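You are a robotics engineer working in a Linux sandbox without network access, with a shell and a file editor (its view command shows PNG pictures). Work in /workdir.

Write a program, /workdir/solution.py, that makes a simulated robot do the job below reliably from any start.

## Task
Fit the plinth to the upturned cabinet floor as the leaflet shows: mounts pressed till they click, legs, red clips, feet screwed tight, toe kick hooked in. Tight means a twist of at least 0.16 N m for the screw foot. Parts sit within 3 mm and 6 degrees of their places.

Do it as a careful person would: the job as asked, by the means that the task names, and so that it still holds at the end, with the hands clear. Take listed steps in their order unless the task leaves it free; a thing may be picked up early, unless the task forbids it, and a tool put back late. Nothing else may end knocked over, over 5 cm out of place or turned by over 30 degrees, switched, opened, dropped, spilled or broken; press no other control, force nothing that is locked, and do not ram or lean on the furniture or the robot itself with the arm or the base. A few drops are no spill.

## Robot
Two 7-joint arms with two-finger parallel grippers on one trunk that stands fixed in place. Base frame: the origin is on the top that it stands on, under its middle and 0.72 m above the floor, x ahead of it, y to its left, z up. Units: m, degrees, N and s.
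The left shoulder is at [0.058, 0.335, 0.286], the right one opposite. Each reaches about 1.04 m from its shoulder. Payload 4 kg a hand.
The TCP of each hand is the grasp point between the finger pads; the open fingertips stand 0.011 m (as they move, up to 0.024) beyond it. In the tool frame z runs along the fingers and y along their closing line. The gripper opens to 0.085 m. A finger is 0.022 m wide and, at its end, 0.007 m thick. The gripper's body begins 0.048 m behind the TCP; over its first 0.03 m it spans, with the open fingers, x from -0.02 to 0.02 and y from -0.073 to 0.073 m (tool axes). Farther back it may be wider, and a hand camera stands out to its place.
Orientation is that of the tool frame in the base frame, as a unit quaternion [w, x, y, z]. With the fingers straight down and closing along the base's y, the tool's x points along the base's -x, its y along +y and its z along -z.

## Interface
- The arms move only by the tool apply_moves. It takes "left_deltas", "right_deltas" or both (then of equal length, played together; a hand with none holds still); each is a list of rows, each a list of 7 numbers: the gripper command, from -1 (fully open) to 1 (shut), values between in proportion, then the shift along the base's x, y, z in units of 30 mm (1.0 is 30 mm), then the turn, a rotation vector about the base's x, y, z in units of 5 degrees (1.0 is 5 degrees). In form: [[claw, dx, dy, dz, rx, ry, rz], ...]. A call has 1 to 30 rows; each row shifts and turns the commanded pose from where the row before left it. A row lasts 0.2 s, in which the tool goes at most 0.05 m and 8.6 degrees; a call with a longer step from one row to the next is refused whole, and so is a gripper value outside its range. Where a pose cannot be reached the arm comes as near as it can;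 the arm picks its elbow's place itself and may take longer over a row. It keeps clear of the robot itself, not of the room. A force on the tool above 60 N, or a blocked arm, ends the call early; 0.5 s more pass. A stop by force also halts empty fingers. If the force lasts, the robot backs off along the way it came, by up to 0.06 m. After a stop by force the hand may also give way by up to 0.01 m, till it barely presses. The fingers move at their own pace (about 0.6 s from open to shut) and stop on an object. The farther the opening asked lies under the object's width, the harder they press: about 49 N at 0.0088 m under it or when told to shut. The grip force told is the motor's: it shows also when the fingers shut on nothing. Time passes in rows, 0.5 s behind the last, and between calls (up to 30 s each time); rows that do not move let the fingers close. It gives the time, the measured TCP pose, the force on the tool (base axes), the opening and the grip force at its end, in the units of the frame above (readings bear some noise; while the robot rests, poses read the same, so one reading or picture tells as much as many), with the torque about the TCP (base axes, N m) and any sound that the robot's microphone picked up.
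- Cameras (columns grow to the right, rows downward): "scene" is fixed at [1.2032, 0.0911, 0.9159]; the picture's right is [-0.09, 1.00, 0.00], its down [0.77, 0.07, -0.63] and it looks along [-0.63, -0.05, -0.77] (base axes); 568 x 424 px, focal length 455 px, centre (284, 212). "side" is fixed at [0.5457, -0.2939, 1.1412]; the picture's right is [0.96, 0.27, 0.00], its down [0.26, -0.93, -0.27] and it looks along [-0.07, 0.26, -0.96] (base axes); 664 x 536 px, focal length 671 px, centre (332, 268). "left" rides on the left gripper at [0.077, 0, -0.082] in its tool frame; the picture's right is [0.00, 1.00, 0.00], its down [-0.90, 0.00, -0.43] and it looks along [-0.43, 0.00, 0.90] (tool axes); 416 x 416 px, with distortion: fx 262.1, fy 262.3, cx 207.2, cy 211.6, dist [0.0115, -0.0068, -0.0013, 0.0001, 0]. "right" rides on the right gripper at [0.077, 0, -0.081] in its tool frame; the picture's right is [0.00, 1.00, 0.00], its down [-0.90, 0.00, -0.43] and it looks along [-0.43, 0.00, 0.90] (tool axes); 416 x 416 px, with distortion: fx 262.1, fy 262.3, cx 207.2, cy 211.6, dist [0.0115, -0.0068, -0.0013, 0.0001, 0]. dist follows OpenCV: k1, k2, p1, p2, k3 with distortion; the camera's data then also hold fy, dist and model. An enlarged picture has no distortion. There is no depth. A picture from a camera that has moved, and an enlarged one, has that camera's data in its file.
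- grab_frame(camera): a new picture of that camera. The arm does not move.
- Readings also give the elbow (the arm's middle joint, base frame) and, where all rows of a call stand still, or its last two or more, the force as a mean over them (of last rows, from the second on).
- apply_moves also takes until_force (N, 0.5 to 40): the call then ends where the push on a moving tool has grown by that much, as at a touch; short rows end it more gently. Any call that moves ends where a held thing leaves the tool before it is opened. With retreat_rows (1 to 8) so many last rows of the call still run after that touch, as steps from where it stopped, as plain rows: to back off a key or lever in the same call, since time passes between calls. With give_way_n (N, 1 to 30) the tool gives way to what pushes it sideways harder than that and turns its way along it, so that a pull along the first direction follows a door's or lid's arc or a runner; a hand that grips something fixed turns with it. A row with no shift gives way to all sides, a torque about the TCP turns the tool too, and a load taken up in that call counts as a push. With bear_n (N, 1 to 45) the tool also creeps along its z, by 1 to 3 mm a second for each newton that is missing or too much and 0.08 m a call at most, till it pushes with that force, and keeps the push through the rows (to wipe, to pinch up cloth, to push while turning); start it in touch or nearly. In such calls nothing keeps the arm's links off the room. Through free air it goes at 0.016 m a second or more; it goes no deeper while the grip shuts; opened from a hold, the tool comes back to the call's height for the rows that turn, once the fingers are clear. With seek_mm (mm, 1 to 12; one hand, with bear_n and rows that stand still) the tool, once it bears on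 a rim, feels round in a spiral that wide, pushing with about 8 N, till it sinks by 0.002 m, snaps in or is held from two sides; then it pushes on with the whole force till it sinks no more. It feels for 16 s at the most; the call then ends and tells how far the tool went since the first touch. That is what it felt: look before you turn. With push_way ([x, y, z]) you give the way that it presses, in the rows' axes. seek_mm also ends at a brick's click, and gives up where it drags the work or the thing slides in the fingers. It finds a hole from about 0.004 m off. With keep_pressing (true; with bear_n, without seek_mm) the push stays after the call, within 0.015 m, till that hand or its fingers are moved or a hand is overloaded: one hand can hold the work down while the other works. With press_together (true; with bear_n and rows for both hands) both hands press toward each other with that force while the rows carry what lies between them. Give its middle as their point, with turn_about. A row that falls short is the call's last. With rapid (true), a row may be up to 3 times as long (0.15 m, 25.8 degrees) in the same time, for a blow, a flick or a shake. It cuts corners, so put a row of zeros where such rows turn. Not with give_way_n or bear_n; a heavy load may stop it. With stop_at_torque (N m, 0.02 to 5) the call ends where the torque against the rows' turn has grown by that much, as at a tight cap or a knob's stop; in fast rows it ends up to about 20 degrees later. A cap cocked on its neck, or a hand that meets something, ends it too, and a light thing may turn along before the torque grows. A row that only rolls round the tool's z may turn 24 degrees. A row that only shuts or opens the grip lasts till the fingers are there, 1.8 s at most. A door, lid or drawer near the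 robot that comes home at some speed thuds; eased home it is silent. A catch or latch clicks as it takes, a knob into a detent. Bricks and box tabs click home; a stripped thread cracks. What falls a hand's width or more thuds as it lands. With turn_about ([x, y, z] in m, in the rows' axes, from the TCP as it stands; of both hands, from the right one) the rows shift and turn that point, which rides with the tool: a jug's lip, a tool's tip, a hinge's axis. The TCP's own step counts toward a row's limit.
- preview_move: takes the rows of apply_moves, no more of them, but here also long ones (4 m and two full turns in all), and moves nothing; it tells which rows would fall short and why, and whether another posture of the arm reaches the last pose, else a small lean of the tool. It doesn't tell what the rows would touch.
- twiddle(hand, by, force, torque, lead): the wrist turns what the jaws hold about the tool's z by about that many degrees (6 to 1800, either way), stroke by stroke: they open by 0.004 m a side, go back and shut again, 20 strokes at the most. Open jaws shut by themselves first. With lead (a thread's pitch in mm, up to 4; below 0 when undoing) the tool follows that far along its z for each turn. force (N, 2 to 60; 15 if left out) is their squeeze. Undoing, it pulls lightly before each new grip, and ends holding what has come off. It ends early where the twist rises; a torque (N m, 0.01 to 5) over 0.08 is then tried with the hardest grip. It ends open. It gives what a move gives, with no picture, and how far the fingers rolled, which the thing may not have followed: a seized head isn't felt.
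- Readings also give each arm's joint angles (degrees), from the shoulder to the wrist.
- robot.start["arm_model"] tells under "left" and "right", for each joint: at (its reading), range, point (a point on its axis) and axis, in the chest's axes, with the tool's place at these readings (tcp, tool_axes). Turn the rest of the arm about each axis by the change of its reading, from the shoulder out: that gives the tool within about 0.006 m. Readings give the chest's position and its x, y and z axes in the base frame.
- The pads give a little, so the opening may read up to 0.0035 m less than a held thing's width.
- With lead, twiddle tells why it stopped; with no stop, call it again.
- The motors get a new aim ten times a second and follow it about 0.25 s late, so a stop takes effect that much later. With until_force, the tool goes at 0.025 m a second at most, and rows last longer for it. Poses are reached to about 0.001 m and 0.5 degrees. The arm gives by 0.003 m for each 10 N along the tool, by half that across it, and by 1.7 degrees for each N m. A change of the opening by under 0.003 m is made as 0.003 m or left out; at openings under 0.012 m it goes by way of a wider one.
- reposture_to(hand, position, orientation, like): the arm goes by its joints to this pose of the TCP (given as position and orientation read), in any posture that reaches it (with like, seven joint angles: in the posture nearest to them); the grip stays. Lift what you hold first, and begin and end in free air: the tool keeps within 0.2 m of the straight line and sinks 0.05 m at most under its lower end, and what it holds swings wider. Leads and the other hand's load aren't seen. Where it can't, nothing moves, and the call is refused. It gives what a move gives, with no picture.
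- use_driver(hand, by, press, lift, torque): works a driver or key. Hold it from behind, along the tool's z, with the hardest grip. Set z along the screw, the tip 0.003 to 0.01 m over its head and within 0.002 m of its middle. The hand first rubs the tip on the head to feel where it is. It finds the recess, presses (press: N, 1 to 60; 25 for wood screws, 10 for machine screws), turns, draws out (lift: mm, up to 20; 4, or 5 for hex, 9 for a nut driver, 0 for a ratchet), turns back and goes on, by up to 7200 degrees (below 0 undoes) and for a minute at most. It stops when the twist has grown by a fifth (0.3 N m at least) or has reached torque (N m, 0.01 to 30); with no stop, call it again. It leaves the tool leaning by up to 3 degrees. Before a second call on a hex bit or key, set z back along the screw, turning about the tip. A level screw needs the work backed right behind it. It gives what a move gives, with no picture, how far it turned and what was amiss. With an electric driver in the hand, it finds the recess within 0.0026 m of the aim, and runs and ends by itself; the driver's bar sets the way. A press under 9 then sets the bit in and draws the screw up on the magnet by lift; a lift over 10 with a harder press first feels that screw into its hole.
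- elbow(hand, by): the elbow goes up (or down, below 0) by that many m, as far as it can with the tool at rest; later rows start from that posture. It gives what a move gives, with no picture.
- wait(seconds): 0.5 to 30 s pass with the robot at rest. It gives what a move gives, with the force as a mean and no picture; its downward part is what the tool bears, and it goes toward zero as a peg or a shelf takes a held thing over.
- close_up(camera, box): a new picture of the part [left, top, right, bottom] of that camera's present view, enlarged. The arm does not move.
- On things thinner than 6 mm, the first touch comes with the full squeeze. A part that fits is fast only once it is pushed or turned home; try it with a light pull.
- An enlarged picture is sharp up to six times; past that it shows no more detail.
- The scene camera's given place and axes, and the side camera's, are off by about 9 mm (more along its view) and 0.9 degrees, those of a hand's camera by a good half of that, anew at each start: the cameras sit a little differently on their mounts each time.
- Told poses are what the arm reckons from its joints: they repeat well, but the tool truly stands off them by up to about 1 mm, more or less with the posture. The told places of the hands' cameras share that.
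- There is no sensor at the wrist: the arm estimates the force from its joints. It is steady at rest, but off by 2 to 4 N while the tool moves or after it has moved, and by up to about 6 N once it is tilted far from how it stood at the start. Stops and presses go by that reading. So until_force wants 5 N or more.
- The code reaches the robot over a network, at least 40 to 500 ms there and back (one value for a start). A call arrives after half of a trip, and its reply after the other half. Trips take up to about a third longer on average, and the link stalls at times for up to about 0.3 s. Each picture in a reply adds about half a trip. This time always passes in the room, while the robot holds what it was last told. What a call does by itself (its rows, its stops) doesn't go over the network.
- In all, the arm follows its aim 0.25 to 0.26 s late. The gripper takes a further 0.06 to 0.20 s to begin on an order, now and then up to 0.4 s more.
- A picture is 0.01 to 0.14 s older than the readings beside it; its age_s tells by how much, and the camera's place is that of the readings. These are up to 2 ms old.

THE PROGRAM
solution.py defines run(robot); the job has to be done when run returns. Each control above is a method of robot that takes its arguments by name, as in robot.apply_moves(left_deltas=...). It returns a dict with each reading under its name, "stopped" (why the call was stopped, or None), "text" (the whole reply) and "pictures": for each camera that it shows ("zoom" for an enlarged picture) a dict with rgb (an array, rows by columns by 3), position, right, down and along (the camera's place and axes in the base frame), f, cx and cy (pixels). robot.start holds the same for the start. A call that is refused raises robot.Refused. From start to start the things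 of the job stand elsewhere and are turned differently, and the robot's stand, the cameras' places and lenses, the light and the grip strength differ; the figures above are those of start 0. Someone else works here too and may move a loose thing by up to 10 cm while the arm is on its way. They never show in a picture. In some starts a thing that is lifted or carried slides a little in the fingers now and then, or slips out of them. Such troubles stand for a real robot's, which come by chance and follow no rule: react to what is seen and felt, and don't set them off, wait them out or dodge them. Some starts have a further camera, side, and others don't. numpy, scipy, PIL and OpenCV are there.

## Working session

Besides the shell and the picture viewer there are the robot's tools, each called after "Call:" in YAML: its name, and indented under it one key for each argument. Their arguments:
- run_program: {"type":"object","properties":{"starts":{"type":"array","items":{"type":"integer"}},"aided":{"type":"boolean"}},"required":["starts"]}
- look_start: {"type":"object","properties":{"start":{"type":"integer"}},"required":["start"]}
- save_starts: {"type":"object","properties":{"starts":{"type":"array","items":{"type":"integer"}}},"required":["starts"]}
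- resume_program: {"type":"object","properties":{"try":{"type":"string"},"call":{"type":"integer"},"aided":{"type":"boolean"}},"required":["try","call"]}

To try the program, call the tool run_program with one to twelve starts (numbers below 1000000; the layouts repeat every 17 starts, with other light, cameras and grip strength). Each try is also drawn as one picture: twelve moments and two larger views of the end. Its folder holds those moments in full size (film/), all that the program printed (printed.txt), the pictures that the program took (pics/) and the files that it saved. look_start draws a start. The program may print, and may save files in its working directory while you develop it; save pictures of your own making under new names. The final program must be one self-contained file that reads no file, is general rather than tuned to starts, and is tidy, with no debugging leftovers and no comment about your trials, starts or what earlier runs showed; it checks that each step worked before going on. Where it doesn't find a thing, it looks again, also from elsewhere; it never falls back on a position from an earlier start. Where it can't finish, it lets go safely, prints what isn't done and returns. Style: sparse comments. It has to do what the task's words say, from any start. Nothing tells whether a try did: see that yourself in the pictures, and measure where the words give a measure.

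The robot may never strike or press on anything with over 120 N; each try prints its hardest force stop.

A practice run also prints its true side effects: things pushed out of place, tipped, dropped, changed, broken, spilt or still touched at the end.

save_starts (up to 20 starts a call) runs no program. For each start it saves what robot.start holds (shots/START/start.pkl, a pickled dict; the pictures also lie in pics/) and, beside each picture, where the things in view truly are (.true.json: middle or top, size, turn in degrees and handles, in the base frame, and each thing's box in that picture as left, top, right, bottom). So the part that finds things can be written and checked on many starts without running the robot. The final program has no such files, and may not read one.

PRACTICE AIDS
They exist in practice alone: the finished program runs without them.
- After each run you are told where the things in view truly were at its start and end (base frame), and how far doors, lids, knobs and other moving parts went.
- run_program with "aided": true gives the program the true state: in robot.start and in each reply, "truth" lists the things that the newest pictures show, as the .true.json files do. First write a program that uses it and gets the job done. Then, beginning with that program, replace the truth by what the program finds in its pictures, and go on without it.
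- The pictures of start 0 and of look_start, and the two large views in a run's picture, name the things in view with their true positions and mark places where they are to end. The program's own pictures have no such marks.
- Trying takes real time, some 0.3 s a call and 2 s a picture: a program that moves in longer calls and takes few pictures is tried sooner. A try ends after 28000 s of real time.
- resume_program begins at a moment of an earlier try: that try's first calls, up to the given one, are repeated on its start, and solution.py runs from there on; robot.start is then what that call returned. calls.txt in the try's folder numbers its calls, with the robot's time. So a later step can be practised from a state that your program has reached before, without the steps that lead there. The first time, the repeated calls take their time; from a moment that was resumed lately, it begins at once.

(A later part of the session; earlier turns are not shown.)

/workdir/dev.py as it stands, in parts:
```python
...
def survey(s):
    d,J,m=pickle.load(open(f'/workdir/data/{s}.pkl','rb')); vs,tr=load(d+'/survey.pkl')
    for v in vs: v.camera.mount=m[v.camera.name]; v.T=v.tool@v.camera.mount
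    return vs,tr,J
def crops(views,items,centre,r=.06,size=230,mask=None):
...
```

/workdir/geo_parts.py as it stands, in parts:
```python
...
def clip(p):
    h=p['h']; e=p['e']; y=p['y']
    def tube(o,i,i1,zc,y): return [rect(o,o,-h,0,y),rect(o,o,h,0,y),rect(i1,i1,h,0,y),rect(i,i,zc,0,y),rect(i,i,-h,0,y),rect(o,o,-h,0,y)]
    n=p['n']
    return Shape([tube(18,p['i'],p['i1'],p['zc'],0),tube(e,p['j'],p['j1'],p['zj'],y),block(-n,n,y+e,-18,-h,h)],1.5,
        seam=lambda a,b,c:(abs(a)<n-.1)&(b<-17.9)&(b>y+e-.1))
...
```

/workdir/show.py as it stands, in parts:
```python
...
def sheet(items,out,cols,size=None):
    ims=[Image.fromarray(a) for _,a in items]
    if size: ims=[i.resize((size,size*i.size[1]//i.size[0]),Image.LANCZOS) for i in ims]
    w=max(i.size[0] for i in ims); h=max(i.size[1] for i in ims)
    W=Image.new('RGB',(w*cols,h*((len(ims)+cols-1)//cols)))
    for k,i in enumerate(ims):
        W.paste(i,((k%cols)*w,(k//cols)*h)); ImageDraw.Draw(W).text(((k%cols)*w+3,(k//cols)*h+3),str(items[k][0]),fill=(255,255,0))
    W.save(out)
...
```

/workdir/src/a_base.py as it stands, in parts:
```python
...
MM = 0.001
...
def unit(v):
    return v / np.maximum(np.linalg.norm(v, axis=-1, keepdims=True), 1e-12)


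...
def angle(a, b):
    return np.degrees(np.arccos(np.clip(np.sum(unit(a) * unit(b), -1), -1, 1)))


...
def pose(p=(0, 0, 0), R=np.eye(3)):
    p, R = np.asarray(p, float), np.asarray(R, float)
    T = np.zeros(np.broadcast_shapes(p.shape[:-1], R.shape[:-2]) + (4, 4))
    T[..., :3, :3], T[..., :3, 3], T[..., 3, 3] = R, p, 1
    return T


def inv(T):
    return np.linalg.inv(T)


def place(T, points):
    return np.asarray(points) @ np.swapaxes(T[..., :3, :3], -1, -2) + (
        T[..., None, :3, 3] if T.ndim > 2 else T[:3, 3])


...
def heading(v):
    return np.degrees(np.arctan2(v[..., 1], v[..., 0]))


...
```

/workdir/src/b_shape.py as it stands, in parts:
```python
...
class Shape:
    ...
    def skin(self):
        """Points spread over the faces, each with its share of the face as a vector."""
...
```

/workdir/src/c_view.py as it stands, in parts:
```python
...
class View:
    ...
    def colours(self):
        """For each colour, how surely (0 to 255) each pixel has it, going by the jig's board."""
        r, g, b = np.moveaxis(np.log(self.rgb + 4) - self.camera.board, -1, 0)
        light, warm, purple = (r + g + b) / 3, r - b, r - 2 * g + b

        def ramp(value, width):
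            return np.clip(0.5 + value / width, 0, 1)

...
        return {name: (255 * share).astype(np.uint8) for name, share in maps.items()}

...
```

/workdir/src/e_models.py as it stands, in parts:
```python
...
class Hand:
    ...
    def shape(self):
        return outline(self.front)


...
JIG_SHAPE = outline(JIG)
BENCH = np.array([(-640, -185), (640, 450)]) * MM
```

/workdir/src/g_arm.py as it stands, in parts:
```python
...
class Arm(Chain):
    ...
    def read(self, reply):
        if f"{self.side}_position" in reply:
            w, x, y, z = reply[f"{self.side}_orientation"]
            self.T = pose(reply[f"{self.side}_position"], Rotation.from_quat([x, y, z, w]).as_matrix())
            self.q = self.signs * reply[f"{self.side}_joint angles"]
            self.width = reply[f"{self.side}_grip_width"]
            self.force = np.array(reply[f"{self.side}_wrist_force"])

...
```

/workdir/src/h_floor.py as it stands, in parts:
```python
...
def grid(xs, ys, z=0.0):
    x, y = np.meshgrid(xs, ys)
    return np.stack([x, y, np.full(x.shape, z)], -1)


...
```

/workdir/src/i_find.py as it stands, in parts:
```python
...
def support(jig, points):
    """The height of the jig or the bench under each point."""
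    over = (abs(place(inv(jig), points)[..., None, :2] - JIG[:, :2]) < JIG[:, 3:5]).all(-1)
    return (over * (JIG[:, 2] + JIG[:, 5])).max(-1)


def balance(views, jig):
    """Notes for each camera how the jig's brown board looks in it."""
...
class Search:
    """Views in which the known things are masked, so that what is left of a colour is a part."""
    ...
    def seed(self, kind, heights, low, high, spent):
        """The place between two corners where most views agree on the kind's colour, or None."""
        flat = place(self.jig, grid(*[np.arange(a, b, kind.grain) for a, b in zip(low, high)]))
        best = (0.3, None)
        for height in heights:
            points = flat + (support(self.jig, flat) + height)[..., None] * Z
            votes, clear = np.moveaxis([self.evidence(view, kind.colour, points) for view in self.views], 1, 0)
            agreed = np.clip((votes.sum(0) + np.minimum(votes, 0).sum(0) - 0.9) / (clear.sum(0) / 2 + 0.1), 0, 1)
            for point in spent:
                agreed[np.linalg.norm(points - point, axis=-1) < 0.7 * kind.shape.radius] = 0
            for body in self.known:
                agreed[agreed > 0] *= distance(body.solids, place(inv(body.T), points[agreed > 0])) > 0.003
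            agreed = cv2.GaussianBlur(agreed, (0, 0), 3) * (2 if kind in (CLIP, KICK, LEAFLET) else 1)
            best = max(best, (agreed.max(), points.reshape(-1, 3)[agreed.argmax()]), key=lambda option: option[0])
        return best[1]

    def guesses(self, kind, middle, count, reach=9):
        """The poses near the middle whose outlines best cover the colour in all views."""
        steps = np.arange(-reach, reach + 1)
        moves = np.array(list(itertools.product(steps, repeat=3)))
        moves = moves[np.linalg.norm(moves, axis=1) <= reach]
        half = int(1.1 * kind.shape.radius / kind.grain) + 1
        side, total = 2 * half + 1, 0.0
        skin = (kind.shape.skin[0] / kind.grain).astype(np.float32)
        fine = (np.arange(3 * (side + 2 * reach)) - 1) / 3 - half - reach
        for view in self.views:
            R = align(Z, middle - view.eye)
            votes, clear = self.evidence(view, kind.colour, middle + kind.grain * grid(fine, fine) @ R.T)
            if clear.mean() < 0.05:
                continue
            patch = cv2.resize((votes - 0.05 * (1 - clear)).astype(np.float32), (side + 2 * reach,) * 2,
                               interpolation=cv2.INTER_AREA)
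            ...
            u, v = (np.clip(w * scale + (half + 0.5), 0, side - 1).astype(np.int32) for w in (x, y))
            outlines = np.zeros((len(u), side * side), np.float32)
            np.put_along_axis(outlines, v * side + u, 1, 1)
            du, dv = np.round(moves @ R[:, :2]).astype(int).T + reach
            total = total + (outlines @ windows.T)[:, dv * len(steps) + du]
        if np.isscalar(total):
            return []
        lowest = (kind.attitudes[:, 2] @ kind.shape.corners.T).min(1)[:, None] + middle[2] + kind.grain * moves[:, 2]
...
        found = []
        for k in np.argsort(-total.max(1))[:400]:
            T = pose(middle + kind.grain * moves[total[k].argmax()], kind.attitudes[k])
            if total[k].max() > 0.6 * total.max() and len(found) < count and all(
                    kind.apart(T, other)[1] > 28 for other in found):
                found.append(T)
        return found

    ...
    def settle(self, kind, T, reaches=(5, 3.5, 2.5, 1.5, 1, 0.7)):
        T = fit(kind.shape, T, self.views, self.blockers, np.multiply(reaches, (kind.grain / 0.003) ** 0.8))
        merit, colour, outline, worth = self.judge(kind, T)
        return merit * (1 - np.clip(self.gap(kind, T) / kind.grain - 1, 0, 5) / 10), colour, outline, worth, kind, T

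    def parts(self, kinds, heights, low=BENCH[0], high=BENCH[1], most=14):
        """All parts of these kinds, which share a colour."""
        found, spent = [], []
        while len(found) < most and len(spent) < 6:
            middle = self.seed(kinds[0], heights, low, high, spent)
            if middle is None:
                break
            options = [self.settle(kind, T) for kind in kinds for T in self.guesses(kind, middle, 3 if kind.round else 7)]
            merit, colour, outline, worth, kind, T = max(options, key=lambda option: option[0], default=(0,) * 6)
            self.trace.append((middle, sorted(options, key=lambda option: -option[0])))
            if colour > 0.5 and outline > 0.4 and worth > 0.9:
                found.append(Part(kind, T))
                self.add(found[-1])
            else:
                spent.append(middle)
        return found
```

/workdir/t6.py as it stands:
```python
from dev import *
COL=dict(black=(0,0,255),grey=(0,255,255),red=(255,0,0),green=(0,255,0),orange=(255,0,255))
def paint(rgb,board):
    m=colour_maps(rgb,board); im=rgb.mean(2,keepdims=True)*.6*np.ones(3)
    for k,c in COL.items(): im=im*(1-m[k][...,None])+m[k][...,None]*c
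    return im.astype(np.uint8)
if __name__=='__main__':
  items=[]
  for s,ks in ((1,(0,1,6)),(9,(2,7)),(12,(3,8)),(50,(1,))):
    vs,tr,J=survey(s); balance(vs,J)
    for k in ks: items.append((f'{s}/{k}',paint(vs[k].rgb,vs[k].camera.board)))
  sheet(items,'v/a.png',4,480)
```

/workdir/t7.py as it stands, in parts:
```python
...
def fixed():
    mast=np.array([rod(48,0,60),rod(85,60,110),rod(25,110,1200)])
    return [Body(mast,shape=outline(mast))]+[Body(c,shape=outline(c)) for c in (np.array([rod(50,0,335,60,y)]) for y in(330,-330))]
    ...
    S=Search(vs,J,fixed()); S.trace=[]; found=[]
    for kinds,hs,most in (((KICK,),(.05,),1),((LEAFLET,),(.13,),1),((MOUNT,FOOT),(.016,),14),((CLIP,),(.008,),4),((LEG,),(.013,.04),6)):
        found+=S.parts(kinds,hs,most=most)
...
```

View /workdir/v/a.png

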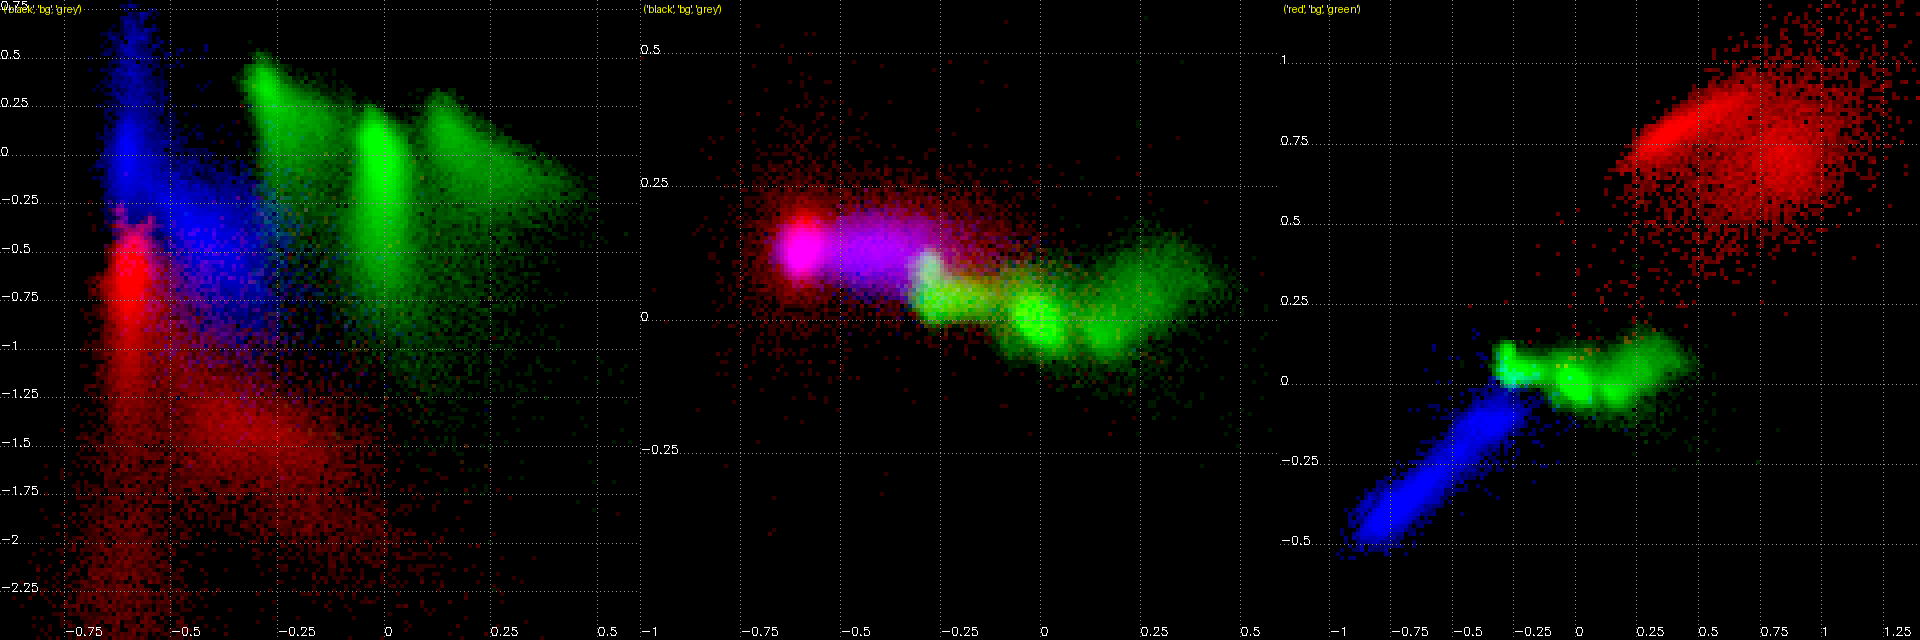

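```bash
cd /workdir; cat > sub.py <<'E'
def sub(f,a,b,n=1):
    s=open(f).read(); assert s.count(a)>=1,(f,a); open(f,'w').write(s.replace(a,b) if n==0 else s.replace(a,b,n))
def between(f,a,b,new):
    s=open(f).read(); i=s.index(a); j=s.index(b,i) if b else len(s); open(f,'w').write(s[:i]+new+s[j:])
E
python3 - <<'E'
from sub import *
between('src/c_view.py','        plain = ramp(','        return {name:','''        plain = (ramp(0.18 - abs(purple - 0.16) + 0.4 * np.maximum(-0.9 - light, 0), 0.1)
                 * ramp(np.interp(light, (-1.8, -1.05, 0.3), (0.3, -0.14, -0.39)) - warm, 0.1))
        dark = np.interp(warm, (-0.56, -0.45, -0.3, 0), (-0.35, -0.8, -1, -1.2)) - light
        maps = {"black": plain * ramp(dark + 0.08, 0.2), "grey": plain * ramp(0.12 - dark, 0.2),
                "white": plain * ramp(light + 0.2, 0.2), "red": ramp(purple - 0.35, 0.15) * ramp(warm, 0.2),
                "green": ramp(-0.03 - purple, 0.08) * ramp(-0.2 - warm, 0.1),
                "orange": ramp(warm - 0.45, 0.1) * ramp(0.42 - purple, 0.1)}
''')
sub('src/i_find.py','''        total[lowest < -1.5 * kind.grain] = -np.inf
''','''        level = support(self.jig, middle + kind.shape.radius * grid((-0.6, 0, 0.6), (-0.6, 0, 0.6))).max()
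        total *= (lowest > -1.5 * kind.grain) * (1 - 0.1 * np.clip((lowest - level) / kind.grain - 1, 0, 3))
''')
E
python3 t7.py v 3
```

```text
3 9 39
   mount [-428.   30.   32.] col 0.89 out 0.79 w 4.8 rival 0.75 err 0.6 tilt 0 0.2 yaw 0.3
   mount [-442.  103.   23.] col 0.91 out 0.86 w 3.8 rival 0.73 err 1.2 tilt 29 -0.1 yaw 0.1
   mount [-403.  197.   23.] col 0.89 out 0.72 w 4.0 rival 0.70 err 0.5 tilt 31 2.1 yaw -0.4
   foot [390. -50.  30.] col 0.87 out 0.53 w 5.2 rival 0.91 err 3.4 tilt 0 16.7 yaw 0.0
   foot [302.  19.  31.] col 0.84 out 0.42 w 6.9 rival 0.90 err 4.0 tilt 0 21.2 yaw 0.0
   mount [-227.  212.   16.] col 0.72 out 0.82 w 6.0 rival 0.63 err 0.8 tilt 30 0.2 yaw 0.3
   foot [-525.  -67.   14.] col 0.76 out 0.76 w 4.7 rival 0.73 err 0.2 tilt 180 -0.1 yaw 0.0
   clip [ 225. -156.   16.] col 0.92 out 0.77 w 7.4 rival 0.94 err 0.8 tilt 23 -0.1 yaw 0.5
   clip [301. -64.  22.] col 0.93 out 0.66 w 6.6 rival 0.93 err 1.3 tilt 0 0.1 yaw 0.7
   MISSED square plinth leg [210. 110.  56.] 0
   MISSED square plinth leg [360. 171.  56.] 0
   MISSED square plinth leg [282. 235.  13.] 90
   MISSED square plinth leg [408. 167.  56.] 0
   MISSED toe kick [  0. 163.  63.] 0
   MISSED screw foot [-234.   92.   28.] 0
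   MISSED plinth leaflet [ 35. 354. 133.] 0
   spent [-29. 249. 130.] leaflet [0.36 0.2  2.65]
   spent [-235.   94.   30.] foot [0.8  0.39 6.1 ]
   spent [-148.  340.   13.] leg [0.96 0.09 3.23]
   spent [ 14. 400.  13.] leg [0.91 0.06 4.79]
   spent [-79. 364.  40.] leg [0.92 0.06 4.19]
   spent [ 71. 409.  13.] leg [0.95 0.06 4.74]
   spent [  8. 361.  40.] leg [0.94 0.07 4.89]
   spent [ 59. 274.  40.] leg [0.9  0.15 3.92]
```

```bash
cd /workdir; python3 - <<'E'
from sub import *
sub('src/i_find.py',"best = (0.3, None)","best = (0.06, None)")
sub('src/i_find.py',"(0, 0), 3) * (2 if kind in (CLIP, KICK, LEAFLET) else 1)","(0, 0), 4.5)")
sub('src/e_models.py',"(640, 450)","(640, 620)")
E
cat > t8.py <<'E'
from t7 import *
from t6 import COL
vs,tr,J=survey(3); balance(vs,J)
S=Search(vs,J,fixed()); S.trace=[]; out=[]
for kind,c,h in ((FOOT,(305,19,28),0),(KICK,0,.05),(LEAFLET,0,.1)):
    m=place(J,np.array(c)*MM) if c else S.seed(kind,(h,),*BENCH,[]); print(kind.name,place(inv(J),m)); g=S.guesses(kind,m,3)
    for T in g+([pose(m)] if c else []):
        o=S.settle(kind,T); print((place(inv(J),T[:3,3])*1e3).round(),angle(T[:3,2],Z).round(),heading((inv(J)@T)[:3,0]).round(),'->',(place(inv(J),o[5][:3,3])*1e3).round(),angle(o[5][:3,2],Z).round(),np.round(o[:4],3))
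    old=[v.rgb for v in vs]; T=S.settle(kind,g[0])[5]
    for v in vs: v.rgb=v.rgb*.6+v.colours[kind.colour][...,None]*np.array([0,0,.4],np.float32)
    out+=crops(vs,[(kind.shape,T),(kind.shape,g[0])],m,kind.shape.radius*1.5,mask=S.clear)[:6]
    for v,o in zip(vs,old): v.rgb=o
sheet(out,'v/a.png',6)
E
python3 t8.py
```

```text
foot [0.305 0.019 0.028]
[305.  23.  34.] 123.0 71.0 -> [306.  23.  35.] 125.0 [0.007 0.857 0.316 6.905]
[303.  21.  31.] 23.0 -25.0 -> [303.  21.  31.] 20.0 [0.008 0.82  0.441 6.963]
[307.  17.  31.] 123.0 -66.0 -> [306.  17.  34.] 127.0 [0.006 0.855 0.273 6.923]
[305.  19.  28.] 0.0 -45.0 -> [305.  20.  28.] 1.0 [0.009 0.82  0.798 6.787]
toe kick [-0.0018  0.1498  0.064 ]
[ -2. 150.  74.] 0.0 -1.0 -> [  0. 155.  63.] 0.0 [0.099 0.943 0.711 7.614]
[ -2. 150.  74.] 180.0 179.0 -> [  0. 154.  64.] 179.0 [0.088 0.909 0.541 7.606]
[ -2. 150.  74.] 0.0 179.0 -> [  0. 155.  63.] 0.0 [0.087 0.84  0.674 7.626]
leaflet [0.0352 0.3455 0.1   ]
[ 35. 345. 132.] 27.0 7.0 -> [ 37. 336. 138.] 29.0 [0.133 0.426 0.594 2.606]
[ 35. 323. 116.] 27.0 -165.0 -> [ 39. 322. 117.] 26.0 [0.067 0.623 0.205 2.727]
```

View /workdir/v/a.png

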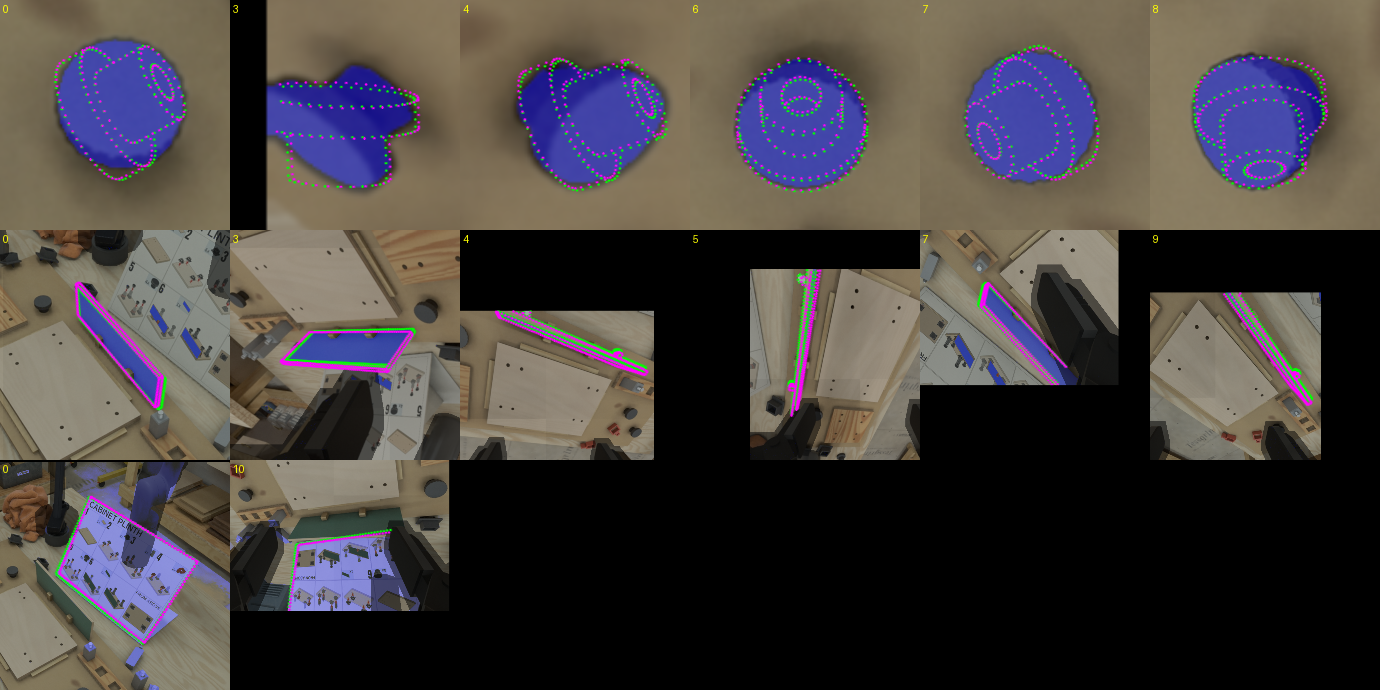

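```bash
cd /workdir; python3 - <<'E'
from sub import *
sub('src/i_find.py',"skin = (kind.shape.skin[0] / kind.grain).astype(np.float32)","skin = (kind.shape.skin[0] / kind.grain - 0.45 * unit(kind.shape.skin[1])).astype(np.float32)")
sub('src/i_find.py',"if colour > 0.5 and outline","if colour > (0.2 if kind is LEAFLET else 0.5) and outline")
sub('src/i_find.py',"3 if kind.round else 7)","6)")
sub('t7.py',"(LEAFLET,),(.13,)","(LEAFLET,),(.1,)")
E
(python3 t7.py q 0 1 2 3 4 5 6 7 > v/o1.txt &  python3 t7.py q 8 9 10 11 12 13 14 15 50 > v/o2.txt; wait) 2>&1; cat v/o1.txt v/o2.txt | cut -c1-130
```

```text
0 15 65
   EXTRA leaflet [ 54. 364. 136.] col 0.50 out 0.52 w 1.6 rival 0.40
   mount [-447.  -74.   22.] col 0.79 out 0.52 w 6.8 rival 0.73 err 1.4 tilt 31 4.6 yaw 0.6
   foot [ 315. -156.   15.] col 0.58 out 0.72 w 6.6 rival 0.83 err 1.2 tilt 0 4.5 yaw 0.0
   foot [-263.  140.   28.] col 0.62 out 0.83 w 5.9 rival 0.86 err 1.0 tilt 0 0.7 yaw 0.0
   clip [472.  -3.   8.] col 0.87 out 0.69 w 5.3 rival 0.81 err 0.4 tilt 0 179.1 yaw 179.7
   leg [210. 110.  48.] col 0.79 out 0.49 w 6.6 rival 0.87 err 7.9 tilt 0 177.4 yaw 0.4
   MISSED toe kick [ -0. 163.  63.] 0
   MISSED plinth leaflet [ 30. 360. 133.] 0
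   spent [ 40. 150.  64.] 
   spent [-172.  310.   40.] leg [0.99 0.24 2.45]
   spent [-169.  280.   13.] leg [0.99 0.2  2.43]
   spent [-166.  337.   13.] leg [0.99 0.2  2.18]
   spent [-157.  415.   13.] leg [0.93 0.09 1.05]
   spent [-166.  376.   40.] leg [0.99 0.27 1.41]
   spent [-136.  532.   13.] leg [0.79 0.74 0.56]
1 17 69
   leaflet [-33. 388. 135.] col 0.45 out 0.82 w 2.3 rival 0.47 err 8.5 tilt 0 3.5 yaw -0.2
   leg [209. 110.  48.] col 0.78 out 0.50 w 5.6 rival 0.85 err 8.2 tilt 0 179.1 yaw 0.0
   EXTRA leg [-231.  326.   29.] col 0.90 out 0.55 w 1.0 rival 0.99
   spent [-433.  571.   16.] foot [0.74 0.46 0.51]
   spent [173. 367.  13.] leg [1.   0.27 1.02]
   spent [149. 436.  13.] leg [0.99 0.35 1.01]
   spent [173. 406.  40.] leg [1.   0.29 1.02]
   spent [104. 196.  13.] 
   spent [ 29. 193.  40.] 
   spent [-139.  193.   13.] 
2 10 60
   foot [ 290. -161.   14.] col 0.62 out 0.88 w 4.9 rival 0.77 err 0.5 tilt 0 0.5 yaw 0.0
   MISSED square plinth leg [211. 110.  56.] 0
   MISSED square plinth leg [217.   8.  56.] 0
   MISSED square plinth leg [387. -82.  56.] 0
   MISSED square plinth leg [328. 256.  13.] 90
   MISSED toe kick [  1. 163.  63.] 0
   MISSED plinth leaflet [-43. 352. 133.] 0
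   spent [-54. 150.  92.] toe kick [0.59 0.38 7.39]
   spent [-29. 345. 100.] leaflet [0.35 0.39 3.24]
   spent [-238.  329.  100.] leaflet [0.33 0.28 2.94]
   spent [ 29. 466.  13.] leg [1.   0.08 4.  ]
   spent [ 17. 412.  40.] leg [0.96 0.08 4.74]
   spent [-40. 430.  13.] leg [0.92 0.12 4.79]
   spent [-43. 382.  40.] leg [0.93 0.07 4.93]
   spent [-136.  475.   13.] leg [0.92 0.06 3.28]
   spent [ 83. 385.  40.] leg [0.93 0.1  4.19]
3 15 62
   leaflet [ 33. 365. 136.] col 0.43 out 0.59 w 2.6 rival 0.50 err 11.2 tilt 0 2.5 yaw 0.1
   leg [408. 168.  56.] col 0.84 out 0.46 w 5.7 rival 0.75 err 0.8 tilt 0 0.2 yaw -0.5
   leg [210. 110.  55.] col 0.71 out 0.46 w 7.3 rival 0.99 err 1.0 tilt 0 177.5 yaw 1.6
   leg [281. 235.  14.] col 0.59 out 0.47 w 5.6 rival 0.83 err 1.5 tilt 90 -0.2 yaw 0.0
   EXTRA leg [228. 404.  22.] col 0.86 out 0.51 w 1.0 rival 1.00
   MISSED square plinth leg [360. 171.  56.] 0
   MISSED toe kick [  0. 163.  63.] 0
   spent [ -2. 150.  64.] toe kick [0.68 0.38 7.54]
   spent [ 71. 296.  50.] 
   spent [-163.  379.   13.] leg [0.98 0.24 1.89]
   spent [-172.  340.   40.] leg [0.96 0.2  1.8 ]
   spent [359. 172.  54.] leg [0.66 0.14 5.47]
   spent [-160.  316.   13.] leg [1.   0.31 1.95]
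   spent [ -7. 253.  40.] leg [0.69 0.26 1.2 ]
   spent [-178.  286.   40.] leg [0.98 0.18 1.75]
4 16 63
   toe kick [ -0. 163.  59.] col 0.83 out 0.49 w 6.9 rival 0.95 err 4.2 tilt 0 1.9 yaw -0.4
   leaflet [-41. 360. 133.] col 0.41 out 0.84 w 3.3 rival 0.49 err 7.5 tilt 0 3.1 yaw 0.2
   EXTRA leg [152. 417.  16.] col 0.99 out 0.44 w 1.4 rival 0.95
   MISSED square plinth leg [210. 110.  56.] 0
   spent [212. 109.  69.] leg [0.6  0.09 7.  ]
   spent [-244.  370.   13.] leg [1.   0.38 1.55]
   spent [152. 358.  13.] leg [0.99 0.27 1.71]
   spent [-247.  337.   40.] leg [0.99 0.34 1.52]
   spent [-238.  310.   13.] leg [0.99 0.35 1.55]
   spent [101. 436.  13.] leg [0.89 0.12 0.71]
5 17 66
   toe kick [ -0. 164.  56.] col 0.78 out 0.44 w 7.2 rival 0.96 err 6.9 tilt 0 1.5 yaw -0.1
   EXTRA leaflet [ -4. 382. 118.] col 0.43 out 0.45 w 2.3 rival 0.35
   clip [210. -87.  22.] col 0.90 out 0.50 w 5.6 rival 0.93 err 1.3 tilt 0 0.3 yaw -1.0
   leg [148. 207.  41.] col 0.61 out 0.53 w 5.3 rival 0.72 err 1.9 tilt 0 0.7 yaw 0.0
   EXTRA leg [188. 379.  19.] col 1.00 out 0.41 w 1.2 rival 0.97
   EXTRA leg [-219.  360.   33.] col 0.94 out 0.40 w 1.0 rival 0.99
   MISSED square plinth leg [209. 111.  56.] 0
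   MISSED plinth leaflet [-16. 368. 133.] 0
   spent [209. 109.  42.] leg [0.81 0.39 5.53]
   spent [-226.  304.   13.] leg [0.95 0.25 0.45]
   spent [140. 418.  13.] leg [1.   0.48 0.41]
   spent [164. 388.  40.] leg [0.95 0.11 0.45]
   spent [185. 280.  40.] leg [0.76 0.11 1.14]
   spent [170. 259.  13.] leg [0.74 0.15 0.96]
6 17 64
   toe kick [ -0. 165.  53.] col 0.84 out 0.42 w 6.7 rival 0.97 err 9.9 tilt 0 4.9 yaw -0.7
   EXTRA leaflet [ -5. 399. 118.] col 0.45 out 0.64 w 2.3 rival 0.45
   leg [210. 110.  65.] col 0.73 out 0.49 w 7.0 rival 0.99 err 9.6 tilt 0 0.4 yaw 0.3
   EXTRA leg [-217.  386.   28.] col 0.99 out 0.43 w 1.0 rival 0.90
   MISSED plinth leaflet [-14. 377. 133.] 0
   spent [-223.  313.   40.] leg [0.95 0.25 1.79]
   spent [170. 439.  13.] leg [1.   0.34 0.98]
   spent [-208.  358.   13.] leg [0.99 0.33 1.45]
   spent [-220.  289.   13.] leg [0.89 0.2  1.6 ]
   spent [185. 412.  40.] leg [1.   0.38 0.99]
   spent [-412.  529.   40.] leg [0.54 0.34 0.66]
7 15 69
   toe kick [  0. 160.  62.] col 0.64 out 0.50 w 8.1 rival 0.96 err 3.9 tilt 0 0.6 yaw -1.6
   EXTRA leaflet [-11. 376. 133.] col 0.49 out 0.83 w 2.5 rival 0.31
   leg [210. 110.  55.] col 0.71 out 0.50 w 7.9 rival 0.98 err 1.3 tilt 0 178.6 yaw -1.8
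   MISSED square plinth leg [ 353. -166.   42.] 0
   spent [188. 526.  16.] mount [0.84 0.38 0.59]
   spent [179. 406.  13.] leg [1.   0.17 2.06]
   spent [200. 376.  40.] leg [1.   0.16 2.06]
   spent [182. 352.  13.] leg [1.   0.25 2.06]
   spent [ 350. -167.   13.] leg [0.48 0.75 5.91]
   spent [146. 433.  13.] leg [0.92 0.05 1.7 ]
   spent [-208.  370.   13.] leg [0.98 0.19 1.43]
8 16 71
   toe kick [ -1. 150.  55.] col 0.75 out 0.41 w 7.5 rival 1.00 err 16.1 tilt 0 1.8 yaw -178.6
   leaflet [  2. 389. 125.] col 0.48 out 0.50 w 2.9 rival 0.00 err 14.3 tilt 0 2.3 yaw -0.6
   leg [210. 110.  59.] col 0.82 out 0.51 w 7.0 rival 0.96 err 2.8 tilt 0 0.7 yaw -0.0
   spent [-124.  274.   40.] leg [0.97 0.21 0.6 ]
   spent [-58. 274.  40.] leg [0.72 0.17 0.8 ]
   spent [125. 394.  13.] leg [0.77 0.09 0.94]
   spent [-193.  430.   13.] leg [0.95 0.51 0.82]
   spent [-202.  397.   40.] leg [0.99 0.37 0.65]
   spent [-97. 283.  13.] leg [0.81 0.23 0.78]
9 17 69
   toe kick [ 10. 147.  63.] col 0.82 out 0.47 w 7.2 rival 0.93 err 19.2 tilt 0 179.4 yaw -0.4
   EXTRA leaflet [ -5. 404. 111.] col 0.42 out 0.42 w 3.0 rival 0.53
   EXTRA leg [174. 420.  13.] col 0.97 out 0.48 w 1.5 rival 0.96
   leg [210. 110.  59.] col 0.86 out 0.46 w 5.3 rival 0.95 err 2.8 tilt 0 1.0 yaw 0.9
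   MISSED plinth leaflet [-21. 376. 133.] 0
   spent [-217.  289.   13.] leg [0.82 0.22 3.58]
   spent [-226.  334.   40.] leg [0.83 0.2  3.56]
   spent [-187.  280.   40.] leg [0.76 0.16 3.23]
   spent [-229.  382.   40.] leg [0.74 0.22 1.86]
   spent [-217.  424.   13.] leg [0.84 0.21 1.17]
   spent [-31. 283.  13.] leg [0.83 0.21 0.66]
10 11 56
   toe kick [  0. 164.  59.] col 0.91 out 0.62 w 8.0 rival 0.71 err 3.9 tilt 0 1.3 yaw -0.0
   MISSED square plinth leg [210. 111.  56.] 0
   MISSED square plinth leg [215. 153.  56.] 0
   MISSED square plinth leg [470. -11.  42.] 0
   MISSED square plinth leg [244.  27.  56.] 0
   MISSED plinth leaflet [ 10. 343. 133.] 0
   spent [-29. 329. 100.] leaflet [0.45 0.37 2.81]
   spent [196. 313. 100.] leaflet [0.3  0.22 2.72]
   spent [ -1. 382.  40.] leg [0.95 0.06 4.94]
   spent [110. 448.  13.] leg [1.  0.1 3. ]
   spent [ 14. 442.  13.] leg [1.   0.08 3.78]
   spent [ 71. 418.  40.] leg [0.96 0.05 3.3 ]
   spent [ 74. 562.  13.] leg [0.9  0.11 2.9 ]
   spent [-43. 397.  13.] leg [0.92 0.05 5.13]
11 15 62
   toe kick [ -0. 160.  62.] col 0.56 out 0.47 w 7.2 rival 0.92 err 5.0 tilt 0 0.6 yaw 1.6
   EXTRA leaflet [  4. 374. 119.] col 0.49 out 0.57 w 2.8 rival 0.00
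   mount [-350.    5.   34.] col 0.78 out 0.64 w 5.9 rival 0.74 err 0.5 tilt 0 4.0 yaw 0.3
   foot [305.  20.  28.] col 0.61 out 0.71 w 7.8 rival 0.81 err 0.6 tilt 0 0.4 yaw 0.0
   MISSED square plinth leg [ 281. -168.   42.] 0
   MISSED plinth leaflet [  9. 358. 133.] 0
   spent [110. 268.  40.] leg [0.94 0.22 1.54]
   spent [ 281. -170.   13.] leg [0.47 0.7  6.63]
   spent [155. 265.  40.] leg [0.89 0.37 1.74]
   spent [-130.  262.   40.] leg [0.69 0.21 1.  ]
   spent [ 71. 259.  40.] leg [0.81 0.23 1.5 ]
   spent [197. 418.  13.] leg [1.   0.16 0.98]
12 16 66
   toe kick [ -0. 160.  62.] col 0.70 out 0.46 w 7.7 rival 0.93 err 4.0 tilt 0 0.6 yaw -1.5
   leaflet [-32. 381. 134.] col 0.43 out 0.82 w 2.8 rival 0.41 err 7.7 tilt 0 3.5 yaw 0.1
   mount [-470.  -61.   15.] col 0.87 out 0.43 w 6.6 rival 0.84 err 1.1 tilt 30 -2.3 yaw 1.5
   foot [333. 204.  21.] col 0.56 out 0.58 w 7.0 rival 0.63 err 0.7 tilt 90 0.9 yaw 0.0
   clip [458. -44.  10.] col 0.52 out 0.49 w 4.3 rival 0.71 err 2.2 tilt 0 11.8 yaw 0.3
   leg [ 211. -169.   41.] col 0.54 out 0.66 w 5.9 rival 0.72 err 0.9 tilt 0 0.2 yaw 0.1
   leg [210. 110.  53.] col 0.72 out 0.47 w 7.6 rival 0.97 err 2.6 tilt 0 179.5 yaw 0.2
   spent [-217.  406.   13.] leg [1.   0.24 2.81]
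   spent [-235.  376.   40.] leg [0.96 0.08 3.29]
   spent [-217.  355.   13.] leg [0.95 0.21 3.19]
   spent [-196.  442.   13.] leg [0.99 0.08 2.01]
   spent [-241.  439.   13.] leg [0.9  0.07 2.37]
   spent [-196.  400.   40.] leg [0.96 0.09 2.66]
13 10 55
   mount [-250.  -80.   33.] col 0.87 out 0.56 w 6.9 rival 0.89 err 1.3 tilt 0 4.5 yaw 3.3
   mount [-349.  -80.   33.] col 0.86 out 0.57 w 5.7 rival 0.74 err 1.5 tilt 0 3.5 yaw 2.4
   mount [-227.  192.   23.] col 0.63 out 0.51 w 4.6 rival 0.74 err 1.3 tilt 26 2.1 yaw -0.1
   MISSED square plinth leg [210. 109.  56.] 0
   MISSED square plinth leg [272. 209.  42.] 0
   MISSED square plinth leg [505. -56.  13.] 90
   MISSED square plinth leg [213.  32.  56.] 0
   MISSED toe kick [  0. 163.  63.] 0
   MISSED plinth leaflet [-21. 366. 133.] 0
   spent [  9. 307.  50.] 
   spent [-77. 329. 100.] leaflet [0.39 0.38 2.12]
   spent [132. 362. 100.] leaflet [0.63 0.21 1.61]
   spent [-19. 550.  16.] foot [0.22 0.23 0.61]
   spent [ -7. 409.  40.] leg [0.97 0.16 2.58]
   spent [-73. 463.  13.] leg [1.   0.14 2.  ]
   spent [  8. 472.  13.] leg [0.99 0.08 2.52]
   spent [-88. 409.  40.] leg [0.96 0.11 2.45]
   spent [146. 424.  13.] leg [0.99 0.11 2.01]
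   spent [-136.  469.   13.] leg [0.92 0.14 2.32]
14 15 61
   EXTRA leaflet [ 27. 381. 118.] col 0.49 out 0.53 w 2.5 rival 0.47
   MISSED square plinth leg [211. 109.  56.] 0
   MISSED plinth leaflet [ 37. 364. 133.] 0
   spent [-160.  334.   13.] leg [1.   0.3  1.64]
   spent [209. 109.  69.] leg [0.74 0.33 7.61]
   spent [-187.  325.   40.] leg [0.97 0.27 1.64]
   spent [239. 319.  40.] leg [0.91 0.36 1.05]
   spent [239. 406.  13.] leg [1.   0.18 1.06]
   spent [203. 457.  13.] leg [1.   0.18 0.99]
15 17 70
   toe kick [ -0. 164.  59.] col 0.89 out 0.52 w 7.7 rival 0.89 err 4.5 tilt 0 0.6 yaw 0.0
   leaflet [-13. 358. 134.] col 0.47 out 0.69 w 2.7 rival 0.45 err 7.7 tilt 0 3.4 yaw 0.2
   mount [-325.  217.   15.] col 0.84 out 0.55 w 5.5 rival 0.86 err 1.3 tilt 30 -4.5 yaw 0.1
   leg [210. 110.  53.] col 0.73 out 0.49 w 7.0 rival 0.96 err 3.5 tilt 0 179.8 yaw 0.2
   EXTRA leg [181. 390.  14.] col 0.99 out 0.46 w 1.0 rival 0.98
   spent [-466.  574.   16.] mount [0.48 0.47 0.45]
   spent [-214.  376.   13.] leg [0.97 0.31 1.67]
   spent [-220.  340.   40.] leg [0.98 0.29 1.54]
   spent [-211.  313.   13.] leg [0.99 0.31 1.5 ]
   spent [191. 361.  13.] leg [0.9  0.32 1.03]
   spent [-163.  394.   13.] leg [0.98 0.09 1.15]
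   spent [-178.  346.   13.] leg [0.97 0.18 1.2 ]
50 17 50
   leaflet [ -5. 388. 133.] col 0.46 out 0.80 w 2.1 rival 0.43 err 9.3 tilt 0 3.9 yaw -0.0
   foot [460.  91.  16.] col 0.78 out 0.49 w 4.8 rival 0.99 err 3.0 tilt 0 22.6 yaw 0.0
   EXTRA leg [190. 336.  17.] col 0.99 out 0.48 w 1.6 rival 0.92
   spent [167. 418.  13.] leg [0.95 0.14 1.02]
   spent [194. 388.  40.] leg [0.99 0.07 0.99]
   spent [125. 442.  13.] leg [1.   0.27 0.93]
   spent [-202.  445.   13.] leg [0.93 0.58 0.71]
   spent [206. 430.  13.] leg [0.97 0.21 1.  ]
   spent [-217.  397.   40.] leg [0.89 0.36 0.71]
```

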